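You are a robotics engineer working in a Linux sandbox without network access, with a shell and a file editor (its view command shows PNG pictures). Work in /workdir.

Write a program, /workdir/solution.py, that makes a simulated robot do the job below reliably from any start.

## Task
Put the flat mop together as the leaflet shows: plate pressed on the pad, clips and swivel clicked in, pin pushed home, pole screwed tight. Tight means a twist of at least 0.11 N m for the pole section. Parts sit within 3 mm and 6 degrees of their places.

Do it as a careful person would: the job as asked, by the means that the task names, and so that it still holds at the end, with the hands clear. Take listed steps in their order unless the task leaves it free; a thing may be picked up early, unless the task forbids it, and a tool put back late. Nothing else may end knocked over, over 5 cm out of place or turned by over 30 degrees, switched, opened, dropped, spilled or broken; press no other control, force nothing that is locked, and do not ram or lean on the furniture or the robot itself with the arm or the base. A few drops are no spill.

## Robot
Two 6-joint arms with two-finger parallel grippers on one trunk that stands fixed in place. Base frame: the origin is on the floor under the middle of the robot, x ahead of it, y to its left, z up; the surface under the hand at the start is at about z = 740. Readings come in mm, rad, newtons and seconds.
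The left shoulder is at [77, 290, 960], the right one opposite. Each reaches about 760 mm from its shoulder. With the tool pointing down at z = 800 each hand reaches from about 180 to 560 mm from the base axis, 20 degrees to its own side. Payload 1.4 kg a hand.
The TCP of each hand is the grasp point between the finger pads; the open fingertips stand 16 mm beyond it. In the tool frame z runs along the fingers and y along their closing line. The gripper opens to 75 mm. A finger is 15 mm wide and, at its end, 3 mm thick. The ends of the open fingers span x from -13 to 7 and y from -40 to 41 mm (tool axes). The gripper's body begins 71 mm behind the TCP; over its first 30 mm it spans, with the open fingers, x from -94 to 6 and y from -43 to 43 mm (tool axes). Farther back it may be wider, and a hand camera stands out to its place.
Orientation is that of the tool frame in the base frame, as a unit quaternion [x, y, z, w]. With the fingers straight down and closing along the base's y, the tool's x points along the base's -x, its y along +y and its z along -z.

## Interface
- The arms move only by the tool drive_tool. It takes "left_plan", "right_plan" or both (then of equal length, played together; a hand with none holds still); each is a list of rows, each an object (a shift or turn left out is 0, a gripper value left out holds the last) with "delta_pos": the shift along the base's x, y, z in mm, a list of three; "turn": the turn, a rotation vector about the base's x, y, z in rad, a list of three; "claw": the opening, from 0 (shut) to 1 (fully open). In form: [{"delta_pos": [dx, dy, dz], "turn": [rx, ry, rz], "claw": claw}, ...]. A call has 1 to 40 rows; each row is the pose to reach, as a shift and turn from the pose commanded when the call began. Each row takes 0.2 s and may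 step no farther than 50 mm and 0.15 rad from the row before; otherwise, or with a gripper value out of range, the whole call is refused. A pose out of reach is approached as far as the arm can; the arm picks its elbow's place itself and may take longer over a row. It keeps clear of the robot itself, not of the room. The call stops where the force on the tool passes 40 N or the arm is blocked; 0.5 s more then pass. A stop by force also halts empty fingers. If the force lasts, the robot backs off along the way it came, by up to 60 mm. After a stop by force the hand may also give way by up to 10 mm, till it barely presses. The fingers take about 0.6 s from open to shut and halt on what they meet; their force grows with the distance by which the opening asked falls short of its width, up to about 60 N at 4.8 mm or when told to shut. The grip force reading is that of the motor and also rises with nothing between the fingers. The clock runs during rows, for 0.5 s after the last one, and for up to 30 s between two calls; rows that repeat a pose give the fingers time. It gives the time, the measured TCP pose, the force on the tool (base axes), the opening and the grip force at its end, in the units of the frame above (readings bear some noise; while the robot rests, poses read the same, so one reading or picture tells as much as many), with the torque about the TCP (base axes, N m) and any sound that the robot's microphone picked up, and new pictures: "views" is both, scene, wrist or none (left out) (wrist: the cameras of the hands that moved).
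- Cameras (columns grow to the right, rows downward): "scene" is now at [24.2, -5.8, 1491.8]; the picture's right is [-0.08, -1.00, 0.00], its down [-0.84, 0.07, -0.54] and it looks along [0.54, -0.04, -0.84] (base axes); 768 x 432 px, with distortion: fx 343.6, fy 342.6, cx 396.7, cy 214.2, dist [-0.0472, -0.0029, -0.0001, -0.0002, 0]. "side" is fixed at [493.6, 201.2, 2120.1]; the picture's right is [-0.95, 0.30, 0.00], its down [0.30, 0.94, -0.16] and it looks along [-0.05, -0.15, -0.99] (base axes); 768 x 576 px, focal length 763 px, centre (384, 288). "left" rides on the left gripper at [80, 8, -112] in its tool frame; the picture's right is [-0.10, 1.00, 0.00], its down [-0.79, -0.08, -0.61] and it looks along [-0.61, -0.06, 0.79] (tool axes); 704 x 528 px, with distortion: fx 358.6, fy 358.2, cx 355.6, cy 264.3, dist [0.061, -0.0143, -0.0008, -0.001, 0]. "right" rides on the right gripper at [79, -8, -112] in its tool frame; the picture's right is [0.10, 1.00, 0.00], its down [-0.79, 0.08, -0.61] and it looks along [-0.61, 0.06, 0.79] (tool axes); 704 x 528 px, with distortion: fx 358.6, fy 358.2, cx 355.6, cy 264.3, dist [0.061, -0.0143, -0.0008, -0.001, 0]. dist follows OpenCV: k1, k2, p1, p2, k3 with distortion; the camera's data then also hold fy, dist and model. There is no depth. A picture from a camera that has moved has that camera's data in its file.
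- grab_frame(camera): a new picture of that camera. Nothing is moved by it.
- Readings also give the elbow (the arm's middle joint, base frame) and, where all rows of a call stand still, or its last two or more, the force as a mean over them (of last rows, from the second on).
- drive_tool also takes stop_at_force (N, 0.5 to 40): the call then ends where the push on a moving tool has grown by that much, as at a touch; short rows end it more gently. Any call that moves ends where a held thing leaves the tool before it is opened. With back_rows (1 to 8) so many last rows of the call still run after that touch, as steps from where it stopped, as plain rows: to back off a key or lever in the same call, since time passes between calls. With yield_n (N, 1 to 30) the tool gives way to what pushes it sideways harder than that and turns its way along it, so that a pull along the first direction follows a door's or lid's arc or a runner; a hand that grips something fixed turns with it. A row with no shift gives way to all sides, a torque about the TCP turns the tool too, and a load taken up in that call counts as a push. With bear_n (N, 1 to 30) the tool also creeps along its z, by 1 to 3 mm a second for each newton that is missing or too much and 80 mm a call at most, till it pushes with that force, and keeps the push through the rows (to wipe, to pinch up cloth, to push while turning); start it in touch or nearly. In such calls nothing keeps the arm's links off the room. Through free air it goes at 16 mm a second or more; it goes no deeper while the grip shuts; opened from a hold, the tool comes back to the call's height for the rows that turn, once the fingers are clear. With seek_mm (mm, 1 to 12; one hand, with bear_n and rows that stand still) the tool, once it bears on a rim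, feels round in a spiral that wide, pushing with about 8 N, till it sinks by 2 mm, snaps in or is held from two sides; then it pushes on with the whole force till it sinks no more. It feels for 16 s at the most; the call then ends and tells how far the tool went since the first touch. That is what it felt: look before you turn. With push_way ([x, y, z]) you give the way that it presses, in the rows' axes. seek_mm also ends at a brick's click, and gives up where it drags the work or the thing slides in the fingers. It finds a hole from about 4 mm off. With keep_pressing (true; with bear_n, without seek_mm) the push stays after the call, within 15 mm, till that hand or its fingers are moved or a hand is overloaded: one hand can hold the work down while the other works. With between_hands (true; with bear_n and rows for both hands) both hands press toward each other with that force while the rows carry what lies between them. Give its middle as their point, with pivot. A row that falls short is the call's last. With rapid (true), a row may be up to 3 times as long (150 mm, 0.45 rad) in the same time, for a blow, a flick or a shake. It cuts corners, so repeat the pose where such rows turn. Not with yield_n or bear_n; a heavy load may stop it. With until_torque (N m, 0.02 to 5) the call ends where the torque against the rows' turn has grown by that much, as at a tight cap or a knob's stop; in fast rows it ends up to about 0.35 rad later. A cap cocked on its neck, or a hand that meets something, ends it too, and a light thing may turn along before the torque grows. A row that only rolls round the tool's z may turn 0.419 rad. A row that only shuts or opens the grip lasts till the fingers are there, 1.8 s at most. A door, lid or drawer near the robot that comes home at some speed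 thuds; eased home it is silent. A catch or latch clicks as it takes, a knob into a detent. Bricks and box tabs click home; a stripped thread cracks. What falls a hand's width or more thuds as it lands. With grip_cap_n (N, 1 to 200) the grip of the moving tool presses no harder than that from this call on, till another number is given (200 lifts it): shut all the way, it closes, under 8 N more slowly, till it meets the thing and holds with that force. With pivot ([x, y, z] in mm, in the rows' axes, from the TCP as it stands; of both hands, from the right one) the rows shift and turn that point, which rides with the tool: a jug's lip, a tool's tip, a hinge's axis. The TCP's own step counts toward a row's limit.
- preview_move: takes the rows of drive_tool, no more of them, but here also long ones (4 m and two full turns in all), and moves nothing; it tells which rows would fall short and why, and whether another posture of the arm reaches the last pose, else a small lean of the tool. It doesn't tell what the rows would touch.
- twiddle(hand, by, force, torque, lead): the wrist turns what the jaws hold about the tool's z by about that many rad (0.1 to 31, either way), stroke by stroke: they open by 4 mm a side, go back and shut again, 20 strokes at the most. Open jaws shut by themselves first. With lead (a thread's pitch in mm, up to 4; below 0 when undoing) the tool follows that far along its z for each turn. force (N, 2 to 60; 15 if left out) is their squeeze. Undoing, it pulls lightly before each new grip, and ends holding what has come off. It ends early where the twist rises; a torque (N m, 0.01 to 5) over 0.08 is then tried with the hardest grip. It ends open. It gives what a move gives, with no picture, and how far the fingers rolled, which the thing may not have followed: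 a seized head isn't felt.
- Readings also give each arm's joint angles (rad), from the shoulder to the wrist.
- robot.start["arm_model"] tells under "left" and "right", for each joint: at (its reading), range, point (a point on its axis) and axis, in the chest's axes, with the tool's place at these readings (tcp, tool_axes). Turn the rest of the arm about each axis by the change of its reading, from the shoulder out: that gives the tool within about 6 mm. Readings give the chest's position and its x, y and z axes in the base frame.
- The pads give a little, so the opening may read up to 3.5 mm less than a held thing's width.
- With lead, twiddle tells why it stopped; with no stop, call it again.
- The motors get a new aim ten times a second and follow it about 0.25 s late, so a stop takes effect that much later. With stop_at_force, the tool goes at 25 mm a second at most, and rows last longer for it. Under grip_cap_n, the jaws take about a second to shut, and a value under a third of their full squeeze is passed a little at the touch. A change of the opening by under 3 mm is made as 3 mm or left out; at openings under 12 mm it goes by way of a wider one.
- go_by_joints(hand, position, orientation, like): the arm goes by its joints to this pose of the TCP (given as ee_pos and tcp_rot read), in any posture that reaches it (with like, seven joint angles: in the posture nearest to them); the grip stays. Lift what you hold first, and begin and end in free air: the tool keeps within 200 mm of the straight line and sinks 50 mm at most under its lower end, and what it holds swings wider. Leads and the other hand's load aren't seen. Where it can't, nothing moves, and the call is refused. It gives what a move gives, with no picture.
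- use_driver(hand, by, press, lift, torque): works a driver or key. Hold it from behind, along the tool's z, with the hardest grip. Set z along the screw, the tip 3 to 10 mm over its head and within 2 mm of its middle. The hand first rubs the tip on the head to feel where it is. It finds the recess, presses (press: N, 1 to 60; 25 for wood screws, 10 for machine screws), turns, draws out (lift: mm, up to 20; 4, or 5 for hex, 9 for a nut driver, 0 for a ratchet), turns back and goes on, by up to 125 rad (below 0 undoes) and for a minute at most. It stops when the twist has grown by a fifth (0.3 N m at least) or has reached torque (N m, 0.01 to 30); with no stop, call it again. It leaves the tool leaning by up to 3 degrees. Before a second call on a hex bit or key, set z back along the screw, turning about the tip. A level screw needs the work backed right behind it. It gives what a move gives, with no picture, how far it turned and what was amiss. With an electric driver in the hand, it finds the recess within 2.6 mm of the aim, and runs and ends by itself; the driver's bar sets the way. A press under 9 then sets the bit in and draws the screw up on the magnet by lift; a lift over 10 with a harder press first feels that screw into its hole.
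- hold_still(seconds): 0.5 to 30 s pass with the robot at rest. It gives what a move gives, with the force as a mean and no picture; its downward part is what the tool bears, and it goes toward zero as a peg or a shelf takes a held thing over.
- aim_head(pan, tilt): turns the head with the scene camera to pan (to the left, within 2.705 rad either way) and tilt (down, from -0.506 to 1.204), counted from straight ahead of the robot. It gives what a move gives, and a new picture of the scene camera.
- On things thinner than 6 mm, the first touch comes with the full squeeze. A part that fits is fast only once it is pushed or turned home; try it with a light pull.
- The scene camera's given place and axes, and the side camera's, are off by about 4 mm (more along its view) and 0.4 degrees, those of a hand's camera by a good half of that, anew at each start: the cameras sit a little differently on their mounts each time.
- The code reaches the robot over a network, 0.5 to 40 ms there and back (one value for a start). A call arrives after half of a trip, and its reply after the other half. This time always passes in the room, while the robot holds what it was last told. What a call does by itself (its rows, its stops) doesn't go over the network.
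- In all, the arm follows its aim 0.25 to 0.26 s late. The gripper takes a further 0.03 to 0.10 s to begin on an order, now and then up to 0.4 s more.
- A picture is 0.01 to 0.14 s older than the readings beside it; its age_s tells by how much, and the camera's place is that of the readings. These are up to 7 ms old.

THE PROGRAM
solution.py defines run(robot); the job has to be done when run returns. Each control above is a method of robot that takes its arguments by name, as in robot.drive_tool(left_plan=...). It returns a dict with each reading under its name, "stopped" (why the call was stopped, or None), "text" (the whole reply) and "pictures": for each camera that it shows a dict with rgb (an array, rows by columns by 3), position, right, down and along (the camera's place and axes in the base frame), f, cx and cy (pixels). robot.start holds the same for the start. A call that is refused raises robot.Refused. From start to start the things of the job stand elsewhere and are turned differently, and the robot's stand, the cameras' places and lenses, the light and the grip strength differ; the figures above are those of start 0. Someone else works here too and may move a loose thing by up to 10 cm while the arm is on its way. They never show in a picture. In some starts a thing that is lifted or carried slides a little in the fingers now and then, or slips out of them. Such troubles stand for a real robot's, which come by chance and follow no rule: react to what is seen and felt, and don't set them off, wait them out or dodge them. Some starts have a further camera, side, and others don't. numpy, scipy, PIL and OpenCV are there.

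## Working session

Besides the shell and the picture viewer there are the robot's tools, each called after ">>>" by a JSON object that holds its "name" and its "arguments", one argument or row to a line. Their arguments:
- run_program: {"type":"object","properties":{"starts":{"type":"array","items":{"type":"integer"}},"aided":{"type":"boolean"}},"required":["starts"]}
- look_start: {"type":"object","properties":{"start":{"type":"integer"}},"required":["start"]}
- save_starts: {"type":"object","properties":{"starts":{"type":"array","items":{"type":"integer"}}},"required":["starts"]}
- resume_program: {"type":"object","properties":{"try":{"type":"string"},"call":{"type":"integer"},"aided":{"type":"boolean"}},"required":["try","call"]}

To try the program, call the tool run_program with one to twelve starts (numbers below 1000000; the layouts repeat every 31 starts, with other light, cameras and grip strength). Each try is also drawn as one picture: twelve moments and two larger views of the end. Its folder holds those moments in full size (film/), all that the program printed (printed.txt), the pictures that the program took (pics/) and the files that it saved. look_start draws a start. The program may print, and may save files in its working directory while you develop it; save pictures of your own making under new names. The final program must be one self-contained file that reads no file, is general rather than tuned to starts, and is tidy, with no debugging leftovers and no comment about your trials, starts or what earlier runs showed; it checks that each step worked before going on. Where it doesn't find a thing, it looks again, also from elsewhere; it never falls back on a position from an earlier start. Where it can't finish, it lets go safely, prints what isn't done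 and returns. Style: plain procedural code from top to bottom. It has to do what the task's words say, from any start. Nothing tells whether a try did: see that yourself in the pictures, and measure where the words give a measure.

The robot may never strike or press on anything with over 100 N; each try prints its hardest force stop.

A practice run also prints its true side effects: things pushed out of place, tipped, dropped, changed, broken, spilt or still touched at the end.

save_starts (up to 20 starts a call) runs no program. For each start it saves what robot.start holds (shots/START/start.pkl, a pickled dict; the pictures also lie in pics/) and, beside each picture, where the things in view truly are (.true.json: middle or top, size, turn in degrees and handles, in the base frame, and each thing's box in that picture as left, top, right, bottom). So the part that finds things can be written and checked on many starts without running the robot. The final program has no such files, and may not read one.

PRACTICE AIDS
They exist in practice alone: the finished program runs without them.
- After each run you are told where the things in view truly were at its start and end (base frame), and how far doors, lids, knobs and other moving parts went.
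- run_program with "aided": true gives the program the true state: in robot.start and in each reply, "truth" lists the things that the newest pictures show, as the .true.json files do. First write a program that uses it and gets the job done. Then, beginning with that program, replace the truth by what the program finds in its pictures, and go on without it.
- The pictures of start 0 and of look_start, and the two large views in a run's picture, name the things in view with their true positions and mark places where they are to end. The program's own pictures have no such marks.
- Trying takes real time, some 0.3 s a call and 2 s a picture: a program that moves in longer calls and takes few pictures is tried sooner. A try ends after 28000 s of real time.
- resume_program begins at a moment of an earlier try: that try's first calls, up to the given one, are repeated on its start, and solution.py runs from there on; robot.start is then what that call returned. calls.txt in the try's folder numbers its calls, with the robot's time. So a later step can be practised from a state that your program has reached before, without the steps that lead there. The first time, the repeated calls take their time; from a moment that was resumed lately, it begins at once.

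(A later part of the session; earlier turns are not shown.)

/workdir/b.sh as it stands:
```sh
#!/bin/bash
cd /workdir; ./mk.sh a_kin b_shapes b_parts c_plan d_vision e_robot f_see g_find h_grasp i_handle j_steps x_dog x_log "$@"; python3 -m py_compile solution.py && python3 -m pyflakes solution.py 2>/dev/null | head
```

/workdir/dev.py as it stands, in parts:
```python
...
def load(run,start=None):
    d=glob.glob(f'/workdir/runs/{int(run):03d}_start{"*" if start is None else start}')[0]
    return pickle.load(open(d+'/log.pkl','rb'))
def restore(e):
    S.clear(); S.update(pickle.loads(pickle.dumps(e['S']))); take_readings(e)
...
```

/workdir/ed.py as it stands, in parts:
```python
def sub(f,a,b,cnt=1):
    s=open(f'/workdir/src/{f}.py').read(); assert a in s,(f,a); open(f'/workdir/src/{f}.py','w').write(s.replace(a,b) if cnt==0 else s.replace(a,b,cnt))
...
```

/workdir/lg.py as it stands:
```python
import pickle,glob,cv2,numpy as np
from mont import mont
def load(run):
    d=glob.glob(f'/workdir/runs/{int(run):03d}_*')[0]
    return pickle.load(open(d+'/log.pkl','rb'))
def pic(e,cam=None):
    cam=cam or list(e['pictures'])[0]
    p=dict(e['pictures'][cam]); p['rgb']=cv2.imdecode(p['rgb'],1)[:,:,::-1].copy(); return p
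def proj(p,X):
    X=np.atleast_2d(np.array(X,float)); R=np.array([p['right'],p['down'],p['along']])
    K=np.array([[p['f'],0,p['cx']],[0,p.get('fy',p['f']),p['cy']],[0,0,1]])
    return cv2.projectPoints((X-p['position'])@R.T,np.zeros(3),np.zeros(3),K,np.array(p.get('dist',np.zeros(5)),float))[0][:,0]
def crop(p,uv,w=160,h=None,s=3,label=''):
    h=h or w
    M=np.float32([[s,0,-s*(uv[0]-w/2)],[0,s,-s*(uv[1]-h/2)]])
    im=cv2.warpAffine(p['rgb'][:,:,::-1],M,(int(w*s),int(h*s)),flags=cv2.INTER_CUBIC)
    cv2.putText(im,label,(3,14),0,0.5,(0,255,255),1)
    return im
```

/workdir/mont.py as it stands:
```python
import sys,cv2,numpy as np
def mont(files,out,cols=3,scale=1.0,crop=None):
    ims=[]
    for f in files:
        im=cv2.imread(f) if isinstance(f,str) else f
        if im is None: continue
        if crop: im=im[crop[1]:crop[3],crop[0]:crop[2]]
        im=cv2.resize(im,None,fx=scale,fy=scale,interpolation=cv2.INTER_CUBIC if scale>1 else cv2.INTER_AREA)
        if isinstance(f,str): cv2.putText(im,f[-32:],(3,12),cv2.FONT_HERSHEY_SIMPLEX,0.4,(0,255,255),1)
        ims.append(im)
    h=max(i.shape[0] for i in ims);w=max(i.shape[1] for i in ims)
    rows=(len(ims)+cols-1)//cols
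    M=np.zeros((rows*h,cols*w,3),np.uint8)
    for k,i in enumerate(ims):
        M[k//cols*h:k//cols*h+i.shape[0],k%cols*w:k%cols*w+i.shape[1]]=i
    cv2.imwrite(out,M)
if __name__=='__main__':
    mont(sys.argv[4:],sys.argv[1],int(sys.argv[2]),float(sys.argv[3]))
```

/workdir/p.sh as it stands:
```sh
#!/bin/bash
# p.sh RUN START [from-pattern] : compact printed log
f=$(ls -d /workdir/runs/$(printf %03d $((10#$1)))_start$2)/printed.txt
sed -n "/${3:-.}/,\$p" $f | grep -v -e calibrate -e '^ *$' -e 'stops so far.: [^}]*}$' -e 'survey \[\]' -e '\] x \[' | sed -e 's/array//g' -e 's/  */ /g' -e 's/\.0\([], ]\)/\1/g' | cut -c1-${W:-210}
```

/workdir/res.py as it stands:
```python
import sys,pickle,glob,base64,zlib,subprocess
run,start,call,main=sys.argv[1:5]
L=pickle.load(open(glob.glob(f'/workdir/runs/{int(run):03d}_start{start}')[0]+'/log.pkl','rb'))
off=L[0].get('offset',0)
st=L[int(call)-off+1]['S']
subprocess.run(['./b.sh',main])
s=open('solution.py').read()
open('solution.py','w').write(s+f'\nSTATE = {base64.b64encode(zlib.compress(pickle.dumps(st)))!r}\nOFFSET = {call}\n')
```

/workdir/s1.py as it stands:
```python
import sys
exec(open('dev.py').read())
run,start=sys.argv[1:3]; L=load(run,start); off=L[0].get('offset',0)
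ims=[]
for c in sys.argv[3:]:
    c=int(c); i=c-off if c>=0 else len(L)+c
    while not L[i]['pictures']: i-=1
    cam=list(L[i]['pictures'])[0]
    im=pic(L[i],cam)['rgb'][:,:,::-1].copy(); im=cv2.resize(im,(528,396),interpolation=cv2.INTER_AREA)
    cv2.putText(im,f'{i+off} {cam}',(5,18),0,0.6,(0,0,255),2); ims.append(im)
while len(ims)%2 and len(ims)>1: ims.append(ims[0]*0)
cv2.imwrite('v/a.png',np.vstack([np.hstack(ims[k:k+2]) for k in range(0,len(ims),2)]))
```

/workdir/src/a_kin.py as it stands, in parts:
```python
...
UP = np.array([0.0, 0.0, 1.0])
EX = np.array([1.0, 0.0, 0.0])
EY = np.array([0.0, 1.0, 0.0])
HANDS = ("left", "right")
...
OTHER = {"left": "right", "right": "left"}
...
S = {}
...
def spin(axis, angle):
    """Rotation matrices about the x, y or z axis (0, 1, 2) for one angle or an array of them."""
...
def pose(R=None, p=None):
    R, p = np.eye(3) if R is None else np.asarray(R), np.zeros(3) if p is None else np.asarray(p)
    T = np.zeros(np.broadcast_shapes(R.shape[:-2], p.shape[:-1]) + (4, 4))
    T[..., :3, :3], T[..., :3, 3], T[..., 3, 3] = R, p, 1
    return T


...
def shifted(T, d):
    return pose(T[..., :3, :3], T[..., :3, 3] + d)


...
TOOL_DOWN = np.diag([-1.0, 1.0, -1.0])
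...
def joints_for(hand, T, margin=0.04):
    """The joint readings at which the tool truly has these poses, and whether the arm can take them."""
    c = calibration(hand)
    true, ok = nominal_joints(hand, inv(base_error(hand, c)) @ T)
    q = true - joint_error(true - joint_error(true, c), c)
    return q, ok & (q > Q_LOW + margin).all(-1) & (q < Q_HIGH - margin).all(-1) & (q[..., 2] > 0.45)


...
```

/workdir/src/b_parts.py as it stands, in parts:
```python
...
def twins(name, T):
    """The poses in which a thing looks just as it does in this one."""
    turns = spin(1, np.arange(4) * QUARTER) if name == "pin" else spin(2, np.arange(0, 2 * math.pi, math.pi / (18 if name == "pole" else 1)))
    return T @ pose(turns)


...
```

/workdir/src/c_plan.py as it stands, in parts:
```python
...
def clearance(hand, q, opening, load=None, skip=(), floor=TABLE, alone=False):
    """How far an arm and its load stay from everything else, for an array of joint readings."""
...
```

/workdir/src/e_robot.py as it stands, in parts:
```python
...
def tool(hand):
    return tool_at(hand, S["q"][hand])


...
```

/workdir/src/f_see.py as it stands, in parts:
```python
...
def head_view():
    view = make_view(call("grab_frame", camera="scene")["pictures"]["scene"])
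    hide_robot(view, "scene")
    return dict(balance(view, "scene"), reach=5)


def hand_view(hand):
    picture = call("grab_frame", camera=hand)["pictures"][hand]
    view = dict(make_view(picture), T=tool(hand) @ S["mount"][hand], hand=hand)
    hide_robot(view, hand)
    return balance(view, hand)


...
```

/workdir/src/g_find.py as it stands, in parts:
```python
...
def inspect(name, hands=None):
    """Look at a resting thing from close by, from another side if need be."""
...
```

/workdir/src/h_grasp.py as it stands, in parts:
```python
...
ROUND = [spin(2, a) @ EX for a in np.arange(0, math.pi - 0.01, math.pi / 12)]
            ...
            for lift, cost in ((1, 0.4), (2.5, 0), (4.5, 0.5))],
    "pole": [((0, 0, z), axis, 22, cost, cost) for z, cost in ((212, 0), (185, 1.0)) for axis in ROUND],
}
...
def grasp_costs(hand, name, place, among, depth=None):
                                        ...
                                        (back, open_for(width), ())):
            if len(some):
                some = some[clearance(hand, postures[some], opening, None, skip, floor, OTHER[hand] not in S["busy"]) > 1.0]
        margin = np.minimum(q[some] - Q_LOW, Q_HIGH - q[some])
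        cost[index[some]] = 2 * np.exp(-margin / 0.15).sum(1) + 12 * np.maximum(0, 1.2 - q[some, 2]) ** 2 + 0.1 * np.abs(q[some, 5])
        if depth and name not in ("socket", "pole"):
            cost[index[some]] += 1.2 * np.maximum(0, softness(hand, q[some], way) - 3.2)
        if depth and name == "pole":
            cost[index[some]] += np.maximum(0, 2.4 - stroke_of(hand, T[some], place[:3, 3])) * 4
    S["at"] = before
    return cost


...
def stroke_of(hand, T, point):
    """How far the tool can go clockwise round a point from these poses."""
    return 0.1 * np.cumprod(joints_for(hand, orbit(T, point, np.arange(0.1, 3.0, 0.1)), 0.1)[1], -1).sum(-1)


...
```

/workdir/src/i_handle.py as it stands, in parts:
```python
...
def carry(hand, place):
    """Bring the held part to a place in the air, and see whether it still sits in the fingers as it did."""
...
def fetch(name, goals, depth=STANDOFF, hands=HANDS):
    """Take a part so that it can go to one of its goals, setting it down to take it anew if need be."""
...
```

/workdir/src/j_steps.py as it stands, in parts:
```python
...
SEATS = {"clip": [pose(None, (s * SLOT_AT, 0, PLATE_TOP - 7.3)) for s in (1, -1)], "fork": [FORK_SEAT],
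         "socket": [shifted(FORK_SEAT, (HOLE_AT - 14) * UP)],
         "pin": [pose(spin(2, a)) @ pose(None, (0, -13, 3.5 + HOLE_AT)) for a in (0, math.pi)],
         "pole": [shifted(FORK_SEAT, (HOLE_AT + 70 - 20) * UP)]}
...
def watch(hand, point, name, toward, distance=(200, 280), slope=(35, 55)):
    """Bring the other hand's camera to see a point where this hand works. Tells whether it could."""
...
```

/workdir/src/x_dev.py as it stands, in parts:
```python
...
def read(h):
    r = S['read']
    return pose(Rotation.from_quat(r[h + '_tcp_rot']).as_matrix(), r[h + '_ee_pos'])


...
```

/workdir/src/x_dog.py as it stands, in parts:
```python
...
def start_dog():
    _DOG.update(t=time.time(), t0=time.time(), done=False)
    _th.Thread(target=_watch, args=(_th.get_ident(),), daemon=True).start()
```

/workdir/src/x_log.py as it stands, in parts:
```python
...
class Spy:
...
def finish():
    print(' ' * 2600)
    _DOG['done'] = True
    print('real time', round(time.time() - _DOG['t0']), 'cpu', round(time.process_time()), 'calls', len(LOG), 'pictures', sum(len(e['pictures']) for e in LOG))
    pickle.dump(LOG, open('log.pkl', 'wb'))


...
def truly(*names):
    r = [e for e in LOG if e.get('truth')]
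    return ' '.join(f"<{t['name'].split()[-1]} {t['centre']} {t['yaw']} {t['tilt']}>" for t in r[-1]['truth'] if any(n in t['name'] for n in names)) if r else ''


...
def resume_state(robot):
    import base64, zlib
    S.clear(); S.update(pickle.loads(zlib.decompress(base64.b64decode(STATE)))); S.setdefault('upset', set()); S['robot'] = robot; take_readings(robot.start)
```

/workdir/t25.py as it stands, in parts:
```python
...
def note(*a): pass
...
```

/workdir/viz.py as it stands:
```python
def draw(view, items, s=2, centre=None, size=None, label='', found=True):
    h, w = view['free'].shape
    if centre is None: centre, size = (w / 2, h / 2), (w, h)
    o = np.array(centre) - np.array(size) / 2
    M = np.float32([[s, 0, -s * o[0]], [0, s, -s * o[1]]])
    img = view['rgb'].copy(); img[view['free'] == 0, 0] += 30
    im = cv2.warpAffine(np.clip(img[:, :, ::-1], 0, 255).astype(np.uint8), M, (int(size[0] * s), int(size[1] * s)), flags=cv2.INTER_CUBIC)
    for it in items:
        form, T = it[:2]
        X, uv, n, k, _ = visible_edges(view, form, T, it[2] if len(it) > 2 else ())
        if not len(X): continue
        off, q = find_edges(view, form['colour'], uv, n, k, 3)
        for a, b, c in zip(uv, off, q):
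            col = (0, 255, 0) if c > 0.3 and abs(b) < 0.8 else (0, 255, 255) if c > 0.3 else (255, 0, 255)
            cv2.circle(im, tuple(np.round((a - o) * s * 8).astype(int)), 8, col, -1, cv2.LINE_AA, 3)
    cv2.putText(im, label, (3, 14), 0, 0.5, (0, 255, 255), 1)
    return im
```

View /workdir/v/a.png

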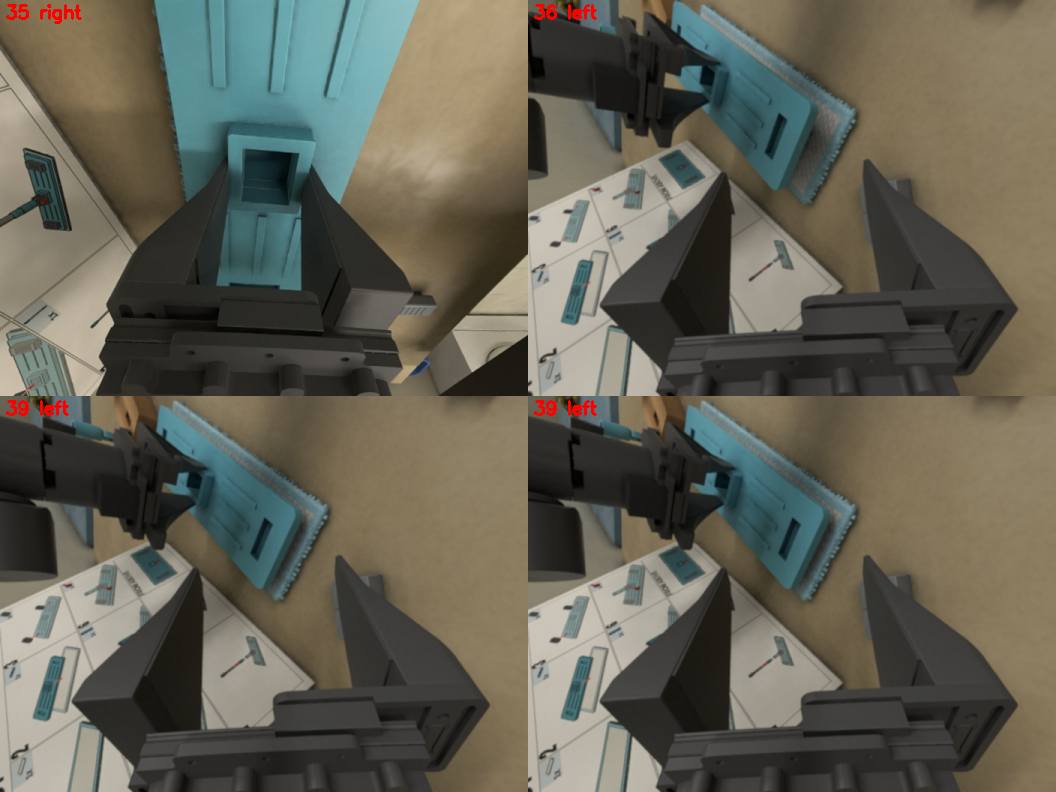

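```bash
cd /workdir && cat src/b_parts.py | sed -n 1,105p; rm -f v/a.png; python3 s1.py 26 12 445 448; cp v/a.png v/b.png; python3 s1.py 26 7 343 347 350 372
```

```text
# The parts (mm). Upright parts have their origin in the middle of their foot; the pin has it where its
# shaft, which points along y, leaves the head.
PAD_TOP, PLATE_TOP, BOSS_TOP, SLOT_AT, HOLE_AT = 9.0, 11.0, 24.0, 135.0, 39.0
FORMS = {
    "pad": shape("white", box((-175, -57.5, 0), (175, 57.5, PAD_TOP), gap=8), rim((0, 0, PAD_TOP), 165, 47.5, False, 3, BORDER)),
    "plate": shape("teal", box((-165, -47.5, 0), (165, 47.5, PLATE_TOP), 0.5, 8, gap=4),
                   ([], [block((-24.3, -20.3, PLATE_TOP), (24.3, 20.3, BOSS_TOP))]),
                   rim((SLOT_AT, 0, PLATE_TOP), 7.5, 22.4, True), rim((-SLOT_AT, 0, PLATE_TOP), 7.5, 22.4, True),
                   rim((0, 0, BOSS_TOP), 17.4, 13.4, True), rim((0, 0, BOSS_TOP), 24.3, 20.3, False)),
    "clip": shape("grey", box((-13, -31, 7.7), (13, 31, 22), 3), box((-7, -22, 0), (7, 22, 9), 0.5)),
    "fork": shape("grey", box((-17, -13, 0), (17, 13, 24), 1.5), box((-17, 6.5, 24), (17, 13, 51), 1),
                  box((-17, -13, 24), (17, -6.5, 51), 1), ring((0, 13, HOLE_AT), EY, 4.3, RIM, 16),
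                  ring((0, -13, HOLE_AT), -EY, 4.3, RIM, 16)),
    "socket": shape("teal", box((-13, -6, 0), (13, 6, 28), 0.5), cone(28, 40, 7, 14.5), ring((0, 0, 84), UP, 9.2, RIM, 24),
                    cylinder((0, 0, 40), (0, 0, 84), 14.5, (0, 1), 0.8), ring((0, 6, 14), EY, 4.2, RIM, 16),
                    ring((0, -6, 14), -EY, 4.2, RIM, 16)),
    "pin": shape("red", box((-7.8, -20.8, -7.8), (7.8, 0, 7.8), 2.5), cylinder((0, 0, 0), (0, 29.5, 0), 3.85, (0, 0)),
                 ring((0, 32, 0), EY, 2.7, OUTLINE, 16, 0.8), ([], [block((-1.6, 29, -1.6), (1.6, 31.7, 1.6))])),
    "pole": shape("teal", cylinder((0, 0, 226), (0, 0, 266), 14), cylinder((0, 0, 20), (0, 0, 45), 12, (0, 0)),
                  bare=cylinder((0, 0, 0), (0, 0, 226), 11)[1]),
    "holder": shape("wood", box((-75, -40, 0), (75, 40, 36), 1, gap=5)),
    "leaflet": shape("paper", (edge((-205, -92, 0), (205, -92, 0), -EY, -UP, 0, OUTLINE, 10),
                               [hull([(x, y, z) for x in (-210, 210) for y, z in ((-92, 0), (-85, 0), (60, 262), (64, 258))])]),
                     bare=[hull([(x, y, z) for x in (-205, 205) for y, z in ((-85, 0), (97, 0), (64, 258))])]),
}

# The ways in which each thing can rest, as turns from upright, the likeliest first.
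QUARTER = math.pi / 2
RESTS = {"clip": [np.eye(3), spin(1, 1.03), spin(1, QUARTER), spin(1, math.pi)], "socket": [np.eye(3), spin(0, QUARTER), spin(1, QUARTER)],
         "fork": [spin(0, QUARTER), np.eye(3), spin(1, QUARTER), spin(0, math.pi)], "pole": [np.eye(3), spin(0, QUARTER)],
         "pin": [np.eye(3), spin(0, -0.17), spin(0, QUARTER)]}


def kind_of(name):
    return name.rstrip("12")


def form_of(name):
    return FORMS[kind_of(name)]


def corners_of(name):
    return np.vstack([s["points"] for s in form_of(name)["solids"]])


def middle_of(name):
    corners = corners_of(name)
    return (corners.min(0) + corners.max(0)) / 2


def twins(name, T):
    """The poses in which a thing looks just as it does in this one."""
    turns = spin(1, np.arange(4) * QUARTER) if name == "pin" else spin(2, np.arange(0, 2 * math.pi, math.pi / (18 if name == "pole" else 1)))
    return T @ pose(turns)


def nearest_twin(name, T, like):
    return max(twins(name, T), key=lambda U: np.trace(U[:3, :3].T @ like[:3, :3]))


def rests_of(name):
    return RESTS.get(kind_of(name), [np.eye(3)])


def rest_like(name, T):
    """The way of resting that is nearest to this pose; the pose's own turn if the thing leans on something."""
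    match, R = max((((twins(name, T)[:, 2, :3] @ R[2]).max(), R) for R in rests_of(name)), key=lambda m: m[0])
    return R if match > 0.98 else T[:3, :3]


def foot_of(name, R):
    """How far a thing turned like this reaches below its origin."""
    form = form_of(name)
    outline = form["kind"] == OUTLINE
    return max(-(corners_of(name) @ R[2]).min(), (form["radius"] - form["core"] @ R[2])[outline].max())


def finger_edges(hand):
    """The outline of the open fingers as the hand's own camera sees it, in the tool frame."""
    edges, to_camera, s0 = [], unit((1, 0, -1)), -SIDE[hand]
    lines = [((6.15, s0 * -23.5, -63.8), (6.15, s0 * -8.5, -63.8), UP, 14), ((6.15, s0 * -2, -66), (6.15, s0 * -2, -72), s0 * EY, 6)]
    for s in (-1, 1):
        tip, neck, root = (6.54, s * 40.24, 14.66), (6.54, s * 44.98, -12.14), (6.54, s * 58.43, -44.43)
        a, b, c, d = ((x, s * 37.5, z) for x, z in ((6.54, 14.66), (-4.48, 14.66), (-16.63, 1.3), (-36.91, -30)))
        lines += [(tip, neck, s * EY, 12), (neck, root, s * EY, 20), (a, b, -s * EY, 5), (b, c, -s * EY, 10),
                  (c, d, -s * EY, 14), ((6.54, s * 38, 14.66), (6.54, s * 39.74, 14.66), UP, 3)]
    for a, b, out, count in lines:
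        a, b = np.array(a), np.array(b)
        edges += [np.r_[a + (b - a) * k, unit(b - a), to_camera, out, 0, RIM] for k in np.linspace(0.12, 0.88, count)]
    return shape("dark", (edges, []))


def gripper_pieces(hand, opening):
    """The corners of the convex pieces of a gripper, in the tool frame."""
    sections = ((15, -4.6, 2.8), (1.3, -16.7, 5.2), (-12, -25.5, 7.5), (-47, -48, 22.5), (-57, -55, 25), (-72, -64, 25))
    pieces, h, s0 = [], opening / 2, -SIDE[hand]
    for s in (-1, 1):
        for part in (sections[:3], sections[2:]):
            pieces.append([(x, s * (h + y), z) for z, far, thick in part for x in (6.6, far) for y in (0, thick)])
    for xs, ys, zs in (((-12, 6.3), (-s0 * (h + 25), s0 * (36 - h)), (-76, -63.5)), ((-94, -10), (-47, 47), (-101, -64)),
                       ((-20, 3), (-47, 47), (-101, -75))):
        pieces.append([(x, y, z) for x in xs for y in ys for z in zs])
    return [np.array(p, float) for p in pieces]
```

View /workdir/v/a.png

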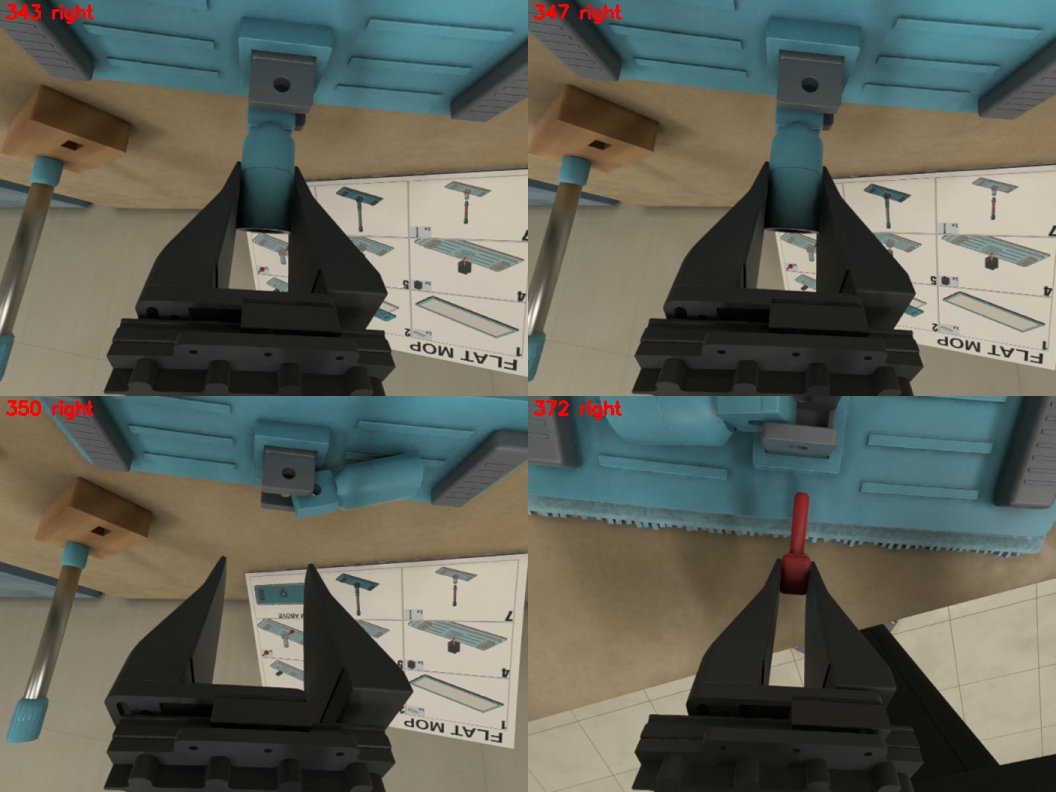

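View /workdir/v/b.png

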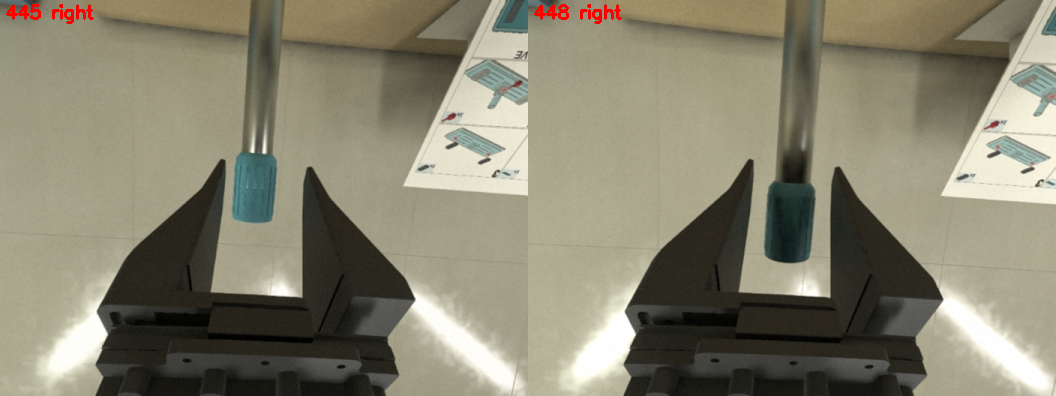

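```bash
cd /workdir && cat t18.py | head -30; cat src/e6.py; cat src/d_vision.py | sed -n 60,193p
```

```text
exec(open('dev.py').read())
exec(open('src/i_handle.py').read());exec(open('src/j_steps.py').read())
L=load(17,3)
for i,n,seats,d in ((251,'fork',SEATS['fork'],42),(267,'fork',SEATS['fork'],42),(134,'clip2',SEATS['clip'][1:],30),(134,'clip2',SEATS['clip'][:1],30),(727,'socket',SEATS['socket'],48),(800,'pin',SEATS['pin'],50)):
    restore(L[i+1]); t=time.time()
    if 'fork' in S['seat']: S['seat']['fork']=FORK_SEAT
    if 'socket' in S['seat']: S['seat']['socket']=SEATS['socket'][0]
    put('plate',S['at']['plate'])
    for k in range(3):
        h,g,p,last=plan(n,[T for seat in seats for T in twins(n,S['at']['plate']@seat)],d)
        print(n,h,last,p[:3,3],p[2,:3],np.degrees([tool_tilts(n,S['at'][n])[g],tool_tilts(n,p)[g]]),round(time.time()-t,1),np.degrees(joints_for(h,p@GRASPS[kind_of(n)]['T'][g])[0]).round())
        if last: break
        put(n,p)
print(chain('left',PARK)[3]-arm_base('left'))


def run(robot):
    start_dog(); robot = Spy(robot); resume_state(robot)
    try:
        S['seat']['fork'] = FORK_SEAT; S['seat']['socket'] = SEATS['socket'][0]; put('plate', S['at']['plate'])
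        push_pin()
        note('STEP pole')
        inspect('plate')
    except Trouble as e:
        note('TROUBLE', e)
    finally:
        finish()
    length = np.linalg.norm(out, axis=1)
    out /= np.maximum(length, 1e-6)[:, None]
    flat = kind >= RIM
    way = np.where(flat[:, None], form["n2"], form["n1"] + form["n2"])
    out[(kind != BARREL) & ((out * way).sum(1) < 0)] *= -1
    keep = (length > 0.2) & np.where(flat, f1 > 0.2, (kind == BARREL) | (f1 * f2 < 0))
    if (kind == BORDER).any():
        keep &= (kind == BORDER) == ("hand" in view)
    index = np.flatnonzero(keep)
    P, out = (form["core"] + out * form["radius"][:, None])[index], out[index]
    ok = ~crosses(form["solids"], eye, P, -0.35, 1.0)
    ok &= flat[index] | ~crosses(form["solids"], eye, P + 1.2 * out, 0.0, 9.0)
    X = apply(T, P)
    for other, U in others:
        back = inv(U)
        ok &= ~crosses(other["solids"], apply(back, view["T"][:3, 3]), apply(back, X), 0.3, 0.99)
        if other["colour"] == form["colour"]:
            ok &= flat[index] | ~crosses(other["painted"], apply(back, view["T"][:3, 3]), apply(back @ T, P + 1.2 * out), 0.0, 9.0)
    uv = project(view, X)
    h, w = view["free"].shape
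    ok &= (uv > 4).all(1) & (uv < (w - 5, h - 5)).all(1) & ((X - view["T"][:3, 3]) @ view["T"][:3, 2] > 30)
    ok[ok] = view["free"][uv[ok, 1].round().astype(int), uv[ok, 0].round().astype(int)] > 0
    X, uv, index = X[ok], uv[ok], index[ok]
    t = project(view, X + 0.1 * form["tangent"][index] @ T[:3, :3].T) - uv
    normal = t[:, ::-1] * (1, -1) / np.maximum(np.linalg.norm(t, axis=1), 1e-9)[:, None]
    normal *= np.sign(((project(view, X + 0.1 * out[ok] @ T[:3, :3].T) - uv) * normal).sum(1))[:, None]
    return X, uv, normal, kind[index], index


def tint(rgb):
    """How far a colour leans to blue-green (above 0) or to red (below 0), whatever its brightness."""
    cool = (rgb[..., 1] + rgb[..., 2]) / 2
    return (cool - rgb[..., 0]) / (cool + rgb[..., 0] + 12)


TINTS = {"teal": (0.13, 1.0), "grey": (-0.01, 0.13), "red": (-1.0, -0.28), "white": (-0.02, 0.2), "wood": (-0.35, -0.14),
         "paper": (-0.05, 0.06), "dark": (-0.1, 0.15)}


def find_edges(view, colour, uv, normal, kind, reach):
    """For each sample the offset of the best edge along its normal (px), and that edge's quality (0 to 1)."""
    s = np.arange(-reach - 3.0, reach + 3.01, 0.5)
    along = normal[:, ::-1] * (1, -1)
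    grid = (uv[:, None] + normal[:, None] * s[None, :, None]).astype(np.float32)
    profile = sum(cv2.remap(view["rgb"], grid + (k * along[:, None]).astype(np.float32), None, cv2.INTER_LINEAR,
                            borderMode=cv2.BORDER_REPLICATE) for k in (-1.5, -0.5, 0.5, 1.5)) / 4
    n = len(s)
    inside, outside = profile[:, 1:n - 9], profile[:, 9:n - 1]
    step = profile[:, 3:n - 7] - profile[:, 7:n - 3]
    light = (inside.mean(2) + outside.mean(2)) / 2 + 15
    low, high = TINTS[colour]
    own = tint(inside)
    belongs = np.exp(-(np.maximum(0, np.maximum(low - own, own - high)) / 0.05) ** 2)
    change = own - tint(outside)
    if colour == "teal":
        change = np.maximum(change, 0)
    elif (kind == BORDER).any():
        change, belongs = np.minimum(change, 0), np.exp(-(np.maximum(0, np.maximum(-0.03 - own, own - 0.07)) / 0.04) ** 2)
    hue_step = ((step[..., 1] + step[..., 2]) / 2 - step[..., 0]) / light * np.sign(change)
    outline = np.maximum(hue_step, 0) * np.clip(np.abs(change) / 0.08, 0, 1)
    if colour == "grey":
        shaded = (inside.mean(2) < 70) & (own > -0.07) & (own < 0.2)
        backdrop = (outside.mean(2) > 160) | (tint(outside) < -0.04) | (tint(outside) > 0.17) | (tint(outside) < 0.02) & (outside.mean(2) > 100)
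        outline += 0.2 * np.maximum(-step.mean(2) / light, 0) * (shaded & backdrop)
        belongs = np.maximum(belongs, shaded)
    belongs = belongs * cv2.remap(view["free"], grid[:, 5:n - 5].copy(), None, cv2.INTER_NEAREST)
    response = np.where((kind == RIM)[:, None], np.maximum(step.mean(2) / light * (-1 if colour == "dark" else 1), 0), outline)
    mid = response[:, 1:-1]
    peak = (mid >= response[:, :-2]) & (mid > response[:, 2:])
    at = s[6:n - 6]
    strength = mid * belongs[:, 1:-1] * peak
    best = (np.sqrt(strength) * np.exp(-0.7 * (at / reach) ** 2)).argmax(1)
    rows = np.arange(len(uv))
    a, b, c = (response[rows, best + k] for k in range(3))
    offset = at[best] + 0.25 * np.clip((a - c) / np.minimum(a - 2 * b + c, -1e-6), -1, 1)
    return offset, np.clip((strength[rows, best] - 0.035) / 0.07, 0, 1)


def belief(mm, degrees, R=None):
    """The information matrix for these uncertainties along and about the axes R."""
    W = np.diag(1 / np.r_[np.ones(3) * mm, np.radians(np.ones(3) * degrees)] ** 2)
    B = np.kron(np.eye(2), np.eye(3) if R is None else R)
    return B @ W @ B.T


def edge_jacobian(view, X, normal, origin):
    C = apply(inv(view["T"]), X)
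    g = np.column_stack([normal, -(normal * C[:, :2]).sum(1) / C[:, 2]]) * (view["f"][0] / C[:, 2:])
    g = g @ view["T"][:3, :3].T
    return np.hstack([g, np.cross(X - origin, g)])


def body(pieces, T, prior, start=None):
    """Something to fit: shapes with their poses in a common frame, where that frame is expected and how surely."""
    return {"pieces": pieces, "T": T, "prior": prior, "start": T if start is None else start}


def fit(views, bodies, others=(), reaches=(10, 7, 5, 3, 2, 2)):
    """Fit the poses of some bodies to the edges in some views; a view with a "loose" prior is shifted as well.

    Gives for each body its pose, the share and number of its edge samples that were met, and its covariance.
    """
    origin, count = pose(None, bodies[0]["T"][:3, 3]), len(bodies)
    expected, poses = [b["T"] for b in bodies] + [origin] * len(views), [b["start"] for b in bodies] + [origin] * len(views)
    prior = block_diag(*[b["prior"] for b in bodies], *[view.get("loose", belief(0.01, 0.001)) for view in views])
    for reach in reaches:
        J, offset, quality, owner = [np.zeros((0, len(prior)))], [np.zeros(0)], [np.zeros(0)], [np.zeros(0)]
        placed = [(k, form, poses[k] @ seat) for k, b in enumerate(bodies) for form, seat in b["pieces"]]
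        for j, view in enumerate(views, count):
            view = dict(view, T=poses[j] @ inv(origin) @ view["T"])
            for k, form, T in placed:
                X, uv, normal, kind, _ = visible_edges(view, form, T, list(others) + [p[1:] for p in placed if p[2] is not T])
                if len(X):
                    o, w = find_edges(view, form["colour"], uv, normal, kind, min(reach, view.get("reach", 99)))
                    rows = np.zeros((len(X), len(prior)))
                    rows[:, 6 * k:6 * k + 6] = edge_jacobian(view, X, normal, poses[k][:3, 3])
                    rows[:, 6 * j:6 * j + 6] = -edge_jacobian(view, X, normal, poses[j][:3, 3])
                    J, offset, quality, owner = J + [rows], offset + [o], quality + [w], owner + [np.full(len(X), k)]
        J, offset, quality, owner = np.vstack(J), np.concatenate(offset), np.concatenate(quality), np.concatenate(owner)
        away, d = np.concatenate([twist(T, T0) for T, T0 in zip(poses, expected)]), np.zeros(len(prior))
        for scale in np.geomspace(0.6 * reach, max(0.5, 0.15 * reach), 5):
            w = quality / (1 + ((offset - J @ d) / scale) ** 2) ** 2 / max(1.0, 0.3 * reach) ** 2
            H = J.T @ (J * w[:, None])
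            d = np.linalg.solve(H + prior, J.T @ (w * offset) - prior @ away)
        poses = [nudged(T, d[6 * k:6 * k + 6]) for k, T in enumerate(poses)]
    for view, T in zip(views, poses[count:]):
        view["T"] = T @ inv(origin) @ view["T"] if "loose" in view else view["T"]
    good, C = quality * np.exp(-0.5 * ((offset - J @ d) / 0.8) ** 2), np.linalg.inv(H + prior)
    return [{"T": poses[k], "score": good[owner == k].sum() / max(12, (owner == k).sum()), "count": good[owner == k].sum(),
             "cov": C[6 * k:6 * k + 6, 6 * k:6 * k + 6], "info": H[6 * k:6 * k + 6, 6 * k:6 * k + 6]} for k in range(count)]


def fit_one(view, form, T, prior, others=(), reaches=(10, 7, 5, 3, 2, 2), start=None):
    return fit([view], [body([(form, np.eye(4))], T, prior, start)], others, reaches)[0]
```

```bash
cd /workdir && python3 - <<'E'
from ed import *
sub('h_grasp','for z, cost in ((212, 0), (185, 1.0)) for axis in ROUND]','for z, cost in ((178, 0), (150, 0.4)) for axis in ROUND]')
E
cat > src/e6.py <<'E'


def run(robot):
    start_dog(); robot = Spy(robot); resume_state(robot)
    try:
        note('STEP pole')
        inspect("plate")
        hand, goal = fetch("pole", lambda: twins("pole", S["at"]["plate"] @ SEATS["pole"][0]), 45)
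        carry(hand, shifted(goal, 45 * UP))
        note('STEP watch', np.degrees(S['q'][hand]), stroke_of(hand, tool(hand)[None], goal[:3, 3]))
        head_view()
        for slope, toward in (((15, 25), -EY), ((25, 40), EX), ((35, 50), -EY)):
            note(watch(hand, goal[:3, 3] + 35 * UP, "pole", toward, (150, 200), slope))
            hand_view(OTHER[hand]); note(truly('section', 'socket'))
    except Trouble as e:
        note('TROUBLE', e)
    finally:
        finish()
E
cat ed.py | head -20; python3 res.py 26 12 438 e6
```

```text
def sub(f,a,b,cnt=1):
    s=open(f'/workdir/src/{f}.py').read(); assert a in s,(f,a); open(f'/workdir/src/{f}.py','w').write(s.replace(a,b) if cnt==0 else s.replace(a,b,cnt))
def span(f,a,b,new):
    s=open(f'/workdir/src/{f}.py').read(); i=s.index(a); j=s.index(b,i+1) if b else len(s); open(f'/workdir/src/{f}.py','w').write(s[:i]+new+s[j:])
```

>>> {"name": "resume_program", "arguments": {
  "try": "026_start12",
  "call": 438,
  "aided": true
}}

```text
start 12: the program ran to its end; ended at 579 s after 15 calls; force stops 0; side effects: fm pole is still touched; picture: runs/027_start12/film.png
truly, at the start (base frame, mm): mop pad middle [452.0, 75.0, 744.0], turned -95.0 degrees; mop plate middle [289.0, -3.0, 752.0], turned -87.0 degrees; pole socket middle [346.0, -9.0, 763.0], turned -97.0 degrees; hinge pin middle [327.0, -307.0, 748.0], turned -143.0 degrees; end clip middle [348.0, 321.0, 751.0], turned 69.0 degrees; end clip middle [497.0, 478.0, 751.0], turned 103.0 degrees; swivel fork middle [459.0, 321.0, 753.0], turned -173.0 degrees; pole section middle [510.0, -300.0, 885.0], turned -89.0 degrees; mop parts holder middle [510.0, -260.0, 758.0], turned -89.0 degrees; mop leaflet middle [733.0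, 176.0, 873.0], turned -86.0 degrees
truly, at the end (base frame, mm): mop pad middle [444.0, 79.0, 744.0], turned -93.0 degrees; mop plate middle [391.0, 22.0, 761.0], turned -107.0 degrees; pole socket middle [391.0, 22.0, 819.0], turned 73.0 degrees; hinge pin middle [382.0, 25.0, 791.0], turned -109.0 degrees; end clip middle [351.0, -107.0, 765.0], turned 73.0 degrees; end clip middle [431.0, 151.0, 765.0], turned 73.0 degrees; swivel fork middle [391.0, 22.0, 778.0], turned 73.0 degrees; pole section middle [510.0, -299.0, 919.0], turned -90.0 degrees; mop parts holder middle [510.0, -260.0, 758.0], turned -90.0 degrees
                                                                                                                                                                                                                                                                                                                                                                                                                                                                                                                                                                                                                                                                                                                                                                                                                                                                                                                                                                                                                                                                                                                                                                                                                                                                                                                                                                                                                                                                                                                                                                                                                                                                                                                                                                                                                                   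                                                                                                                                                                                                                                                                                                                                                                                                                                                                                                                                                                                                                                                                                                                         
real time 18 cpu 3 calls 16 pictures 5
```

```bash
cd /workdir; W=200 ./p.sh 27 12 | head -30; rm -f v/a.png; python3 s1.py 27 12 445 448 -1
```

```text
[438 t=557] STEP pole
[443 t=567] spot pole (0.79, 68, 9, ([-0.96, -2.99, -0.24, -0.16, -0.25, 0.2 ]))
[443 t=567] plan pole right final 22 tilts [60.17 60. ] [400.62 21.1 841.5 ]
[445 t=571] spot pole (0.75, 44, 9, ([ 1.88, -1.37, -2.23, 0.17, 0.28, 0.27]))
[448 t=574] spot pole (0.52, 18, 9, ([ 2.52, 2.54, 0.61, -0.42, 0.43, 0.05]))
[450 t=576] at grasp [ 0.24 -0.03 0.1 0.05 -0.03 -0.28]
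[451 t=578] gripped pole 23.8 22
[453 t=579] load pole 0.22 3 [ 0.03 0.01 0.03 0.43 0.39 -0.7 ]
[453 t=579] TROUBLE the pole doesn't sit well in the fingers
real time 18 cpu 3 calls 16 pictures 5
```

View /workdir/v/a.png

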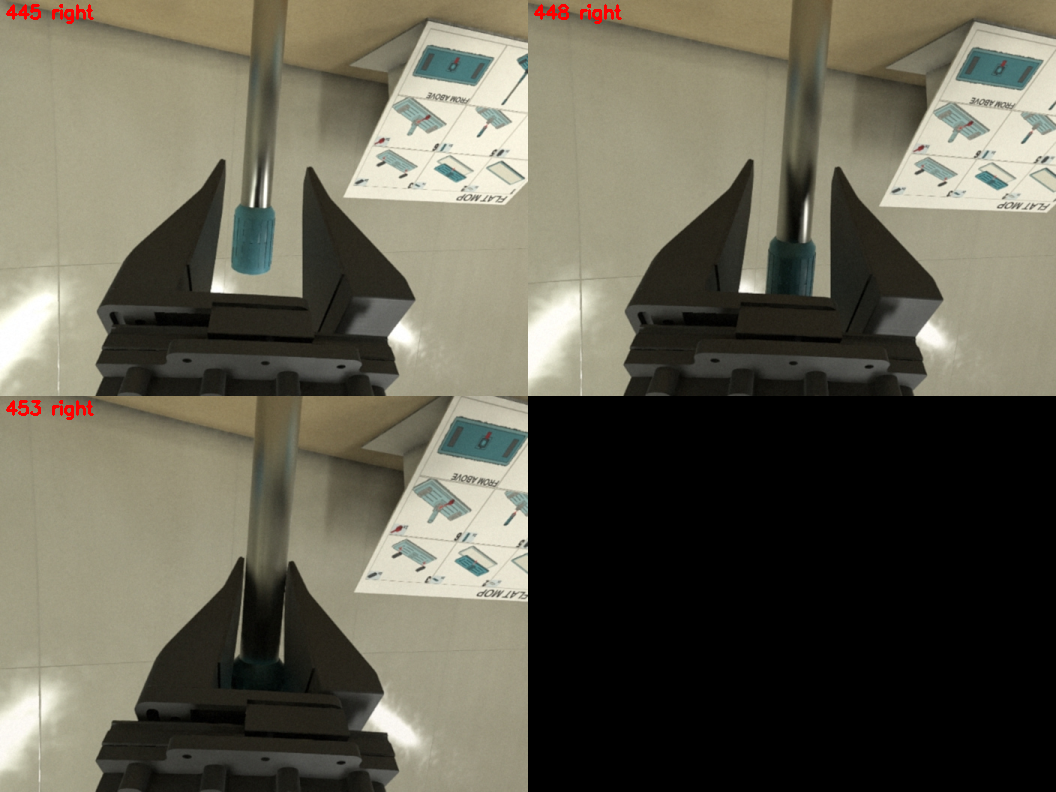

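```bash
cd /workdir && cat > u2.py <<'E'
exec(open('dev.py').read())
L=load(27,12); restore(L[3])
for P in ((405,20),(380,60),(440,-40),(350,0)):
  for z in (140,238):
    for tilt in (45,50,60,70,80):
        out=[]
        for hand in HANDS:
          for flip in (0,math.pi):
            az=np.radians(np.arange(180,-180,-3))
            R=spin(2,az)@spin(1,-math.radians(tilt))@spin(2,flip)@TOOL_DOWN
            T=pose(R,np.array([*P,841.5+z])-R@np.array([0,0,7.]))
            q,ok=joints_for(hand,T,0.1)
            ok&=joints_for(hand,shifted(T,-15*UP),0.1)[1]&joints_for(hand,shifted(T,25*UP),0.05)[1]
            S['busy']=set(); 
            at=S['at']; S['at']={}
            ok[ok]=clearance(hand,q[ok],40,alone=True)>0 if ok.any() else []
            S['at']=at
            best=0;cur=0;end=0
            for k,o in enumerate(ok):
                cur=cur+1 if o else 0
                if cur>best: best,end=cur,k
            out.append(f"{hand[0]}{int(flip>0)} {3*best:3d} [{np.degrees(az[end-best+1]) if best else 0:4.0f}..{np.degrees(az[end]):4.0f}]")
        print(P,z,tilt,' | '.join(out))
E
python3 u2.py
```

```text
(405, 20) 140 45 l0 150 [  33..-114] | l1  27 [ -93..-117] | r0 144 [ 114.. -27] | r1  21 [ -12.. -30]
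(405, 20) 140 50 l0 150 [  33..-114] | l1  27 [ -93..-117] | r0 147 [ 117.. -27] | r1  21 [ 120.. 102]
(405, 20) 140 60 l0 150 [  33..-114] | l1  21 [  36..  18] | r0 147 [ 117.. -27] | r1  21 [ -12.. -30]
(405, 20) 140 70 l0 120 [  21.. -96] | l1   0 [   0.. 180] | r0 117 [  99.. -15] | r1   0 [   0.. 180]
(405, 20) 140 80 l0  99 [   9.. -87] | l1   0 [   0.. 180] | r0  99 [  90..  -6] | r1   0 [   0.. 180]
(405, 20) 238 45 l0 108 [  12.. -93] | l1  12 [ -93..-102] | r0 102 [  93..  -6] | r1   6 [ 105.. 102]
(405, 20) 238 50 l0 117 [  18.. -96] | l1  12 [ -93..-102] | r0 114 [  99.. -12] | r1   9 [ -12.. -18]
(405, 20) 238 60 l0 126 [  21..-102] | l1  12 [  27..  18] | r0 126 [ 105.. -18] | r1   9 [ 108.. 102]
(405, 20) 238 70 l0 120 [  21.. -96] | l1   0 [   0.. 180] | r0 120 [  99.. -18] | r1   0 [   0.. 180]
(405, 20) 238 80 l0  99 [   9.. -87] | l1   0 [   0.. 180] | r0  99 [  90..  -6] | r1   0 [   0.. 180]
(380, 60) 140 45 l0 156 [  39..-114] | l1  30 [ -90..-117] | r0 144 [ 120.. -21] | r1  21 [  -6.. -24]
(380, 60) 140 50 l0 156 [  39..-114] | l1  30 [ -90..-117] | r0 144 [ 120.. -21] | r1  21 [  -6.. -24]
(380, 60) 140 60 l0 150 [  36..-111] | l1  27 [ -90..-114] | r0 144 [ 120.. -21] | r1  18 [  -9.. -24]
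(380, 60) 140 70 l0 114 [  21.. -90] | l1   3 [  36..  36] | r0 120 [ 105.. -12] | r1   0 [   0.. 180]
(380, 60) 140 80 l0  93 [   9.. -81] | l1   0 [   0.. 180] | r0  99 [  96..   0] | r1   0 [   0.. 180]
(380, 60) 238 45 l0 114 [  18.. -93] | l1  12 [ -90.. -99] | r0  96 [  96..   3] | r1   6 [  -6..  -9]
(380, 60) 238 50 l0 120 [  21.. -96] | l1  15 [ -90..-102] | r0 108 [ 102..  -3] | r1   9 [  -6.. -12]
(380, 60) 238 60 l0 129 [  24..-102] | l1  15 [ -90..-102] | r0 126 [ 111.. -12] | r1   9 [ 114.. 108]
(380, 60) 238 70 l0 114 [  21.. -90] | l1   0 [   0.. 180] | r0 120 [ 105.. -12] | r1   0 [   0.. 180]
(380, 60) 238 80 l0  93 [   9.. -81] | l1   0 [   0.. 180] | r0  99 [  96..   0] | r1   0 [   0.. 180]
(440, -40) 140 45 l0 132 [  21..-108] | l1  18 [ -99..-114] | r0 147 [ 108.. -36] | r1  21 [ 111..  93]
(440, -40) 140 50 l0 135 [  24..-108] | l1  18 [ -99..-114] | r0 147 [ 108.. -36] | r1  21 [ 111..  93]
(440, -40) 140 60 l0 141 [  27..-111] | l1  15 [  30..  18] | r0 150 [ 108.. -39] | r1  21 [ 111..  93]
(440, -40) 140 70 l0 123 [  21.. -99] | l1   0 [   0.. 180] | r0 117 [  90.. -24] | r1   0 [   0.. 180]
(440, -40) 140 80 l0 105 [   9.. -93] | l1   0 [   0.. 180] | r0  96 [  81.. -12] | r1   0 [   0.. 180]
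(440, -40) 238 45 l0  72 [  -9.. -78] | l1   3 [ -99.. -99] | r0 105 [  87.. -15] | r1   6 [  96..  93]
(440, -40) 238 50 l0  90 [   0.. -87] | l1   6 [ -99..-102] | r0 114 [  90.. -21] | r1   9 [  99..  93]
(440, -40) 238 60 l0 114 [  12.. -99] | l1   6 [  21..  18] | r0 126 [  96.. -27] | r1  12 [ 102..  93]
(440, -40) 238 70 l0 120 [  18.. -99] | l1   0 [   0.. 180] | r0 117 [  90.. -24] | r1   0 [   0.. 180]
(440, -40) 238 80 l0 102 [   9.. -90] | l1   0 [   0.. 180] | r0  96 [  81.. -12] | r1   0 [   0.. 180]
(350, 0) 140 45 l0 153 [  27..-123] | l1  30 [ -99..-126] | r0 156 [ 123.. -30] | r1  27 [ 126.. 102]
(350, 0) 140 50 l0 153 [  27..-123] | l1  30 [ -99..-126] | r0 153 [ 123.. -27] | r1  27 [ 126.. 102]
(350, 0) 140 60 l0 150 [  27..-120] | l1  24 [  30..   9] | r0 150 [ 120.. -27] | r1  27 [  -6.. -30]
(350, 0) 140 70 l0 117 [  12..-102] | l1   3 [  27..  27] | r0 117 [ 102.. -12] | r1   3 [ -27.. -27]
(350, 0) 140 80 l0  96 [   0.. -93] | l1   0 [   0.. 180] | r0  96 [  93..   0] | r1   0 [   0.. 180]
(350, 0) 238 45 l0 114 [   9..-102] | l1  12 [ -99..-108] | r0 114 [ 102..  -9] | r1  12 [  -6.. -15]
(350, 0) 238 50 l0 120 [  12..-105] | l1  15 [ -99..-111] | r0 120 [ 105.. -12] | r1  15 [  -6.. -18]
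(350, 0) 238 60 l0 129 [  15..-111] | l1  15 [-102..-114] | r0 129 [ 111.. -15] | r1  15 [  -6.. -18]
(350, 0) 238 70 l0 117 [  12..-102] | l1   0 [   0.. 180] | r0 117 [ 102.. -12] | r1   0 [   0.. 180]
(350, 0) 238 80 l0  96 [   0.. -93] | l1   0 [   0.. 180] | r0  96 [  93..   0] | r1   0 [   0.. 180]
```

```bash
cd /workdir && python3 - <<'E'
from ed import *
sub('h_grasp','axis, 22, cost, cost) for z, cost in ((178, 0), (150, 0.4)) for axis in ROUND]','axis, 28, 0, 0) for axis in ROUND]')
sub('h_grasp','"pole": [((0, 0, z), axis','"pole": [((0, 0, 239), axis')
sub('h_grasp','2.4 - stroke_of','2.1 - stroke_of')
E
python3 res.py 26 12 438 e6
```

```text
(no output)
```

>>> {"name": "resume_program", "arguments": {
  "try": "026_start12",
  "call": 438,
  "aided": true
}}

```text
start 12: the program ran to its end; ended at 602 s after 26 calls; force stops 0; side effects: fm pole is still touched; picture: runs/028_start12/film.png
truly, at the start (base frame, mm): mop pad middle [452.0, 75.0, 744.0], turned -95.0 degrees; mop plate middle [289.0, -3.0, 752.0], turned -87.0 degrees; pole socket middle [346.0, -9.0, 763.0], turned -97.0 degrees; hinge pin middle [327.0, -307.0, 748.0], turned -143.0 degrees; end clip middle [348.0, 321.0, 751.0], turned 69.0 degrees; end clip middle [497.0, 478.0, 751.0], turned 103.0 degrees; swivel fork middle [459.0, 321.0, 753.0], turned -173.0 degrees; pole section middle [510.0, -300.0, 885.0], turned -89.0 degrees; mop parts holder middle [510.0, -260.0, 758.0], turned -89.0 degrees; mop leaflet middle [733.0, 176.0, 873.0], turned -86.0 degrees
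truly, at the end (base frame, mm): mop pad middle [444.0, 79.0, 744.0], turned -93.0 degrees; mop plate middle [391.0, 22.0, 761.0], turned -107.0 degrees; pole socket middle [391.0, 22.0, 819.0], turned 73.0 degrees; hinge pin middle [382.0, 25.0, 791.0], turned -109.0 degrees; end clip middle [351.0, -107.0, 765.0], turned 73.0 degrees; end clip middle [431.0, 151.0, 765.0], turned 73.0 degrees; swivel fork middle [391.0, 22.0, 778.0], turned 73.0 degrees; pole section middle [391.0, 23.0, 1023.0], turned 13.0 degrees; mop leaflet middle [733.0, 176.0, 873.0], turned -86.0 degrees; mop parts holder middle [510.0, -260.0, 758.0], turned -89.0 degrees
                                                                                                                                                                                                                                                                                                                                                                                                                                                                                                                                                                                                                                                                                                                                                                                                                                                                                                                                                                                                                                                                                                                                                                                                                                                                                                                                                                                                                                                                                                                                                                                                                                                                                                                                                                                                           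                                                                                                                                                                                                                                                                                                                                                                                                                                                                                                                                                                                                                                                                                                                                                
real time 45 cpu 3 calls 27 pictures 10
```

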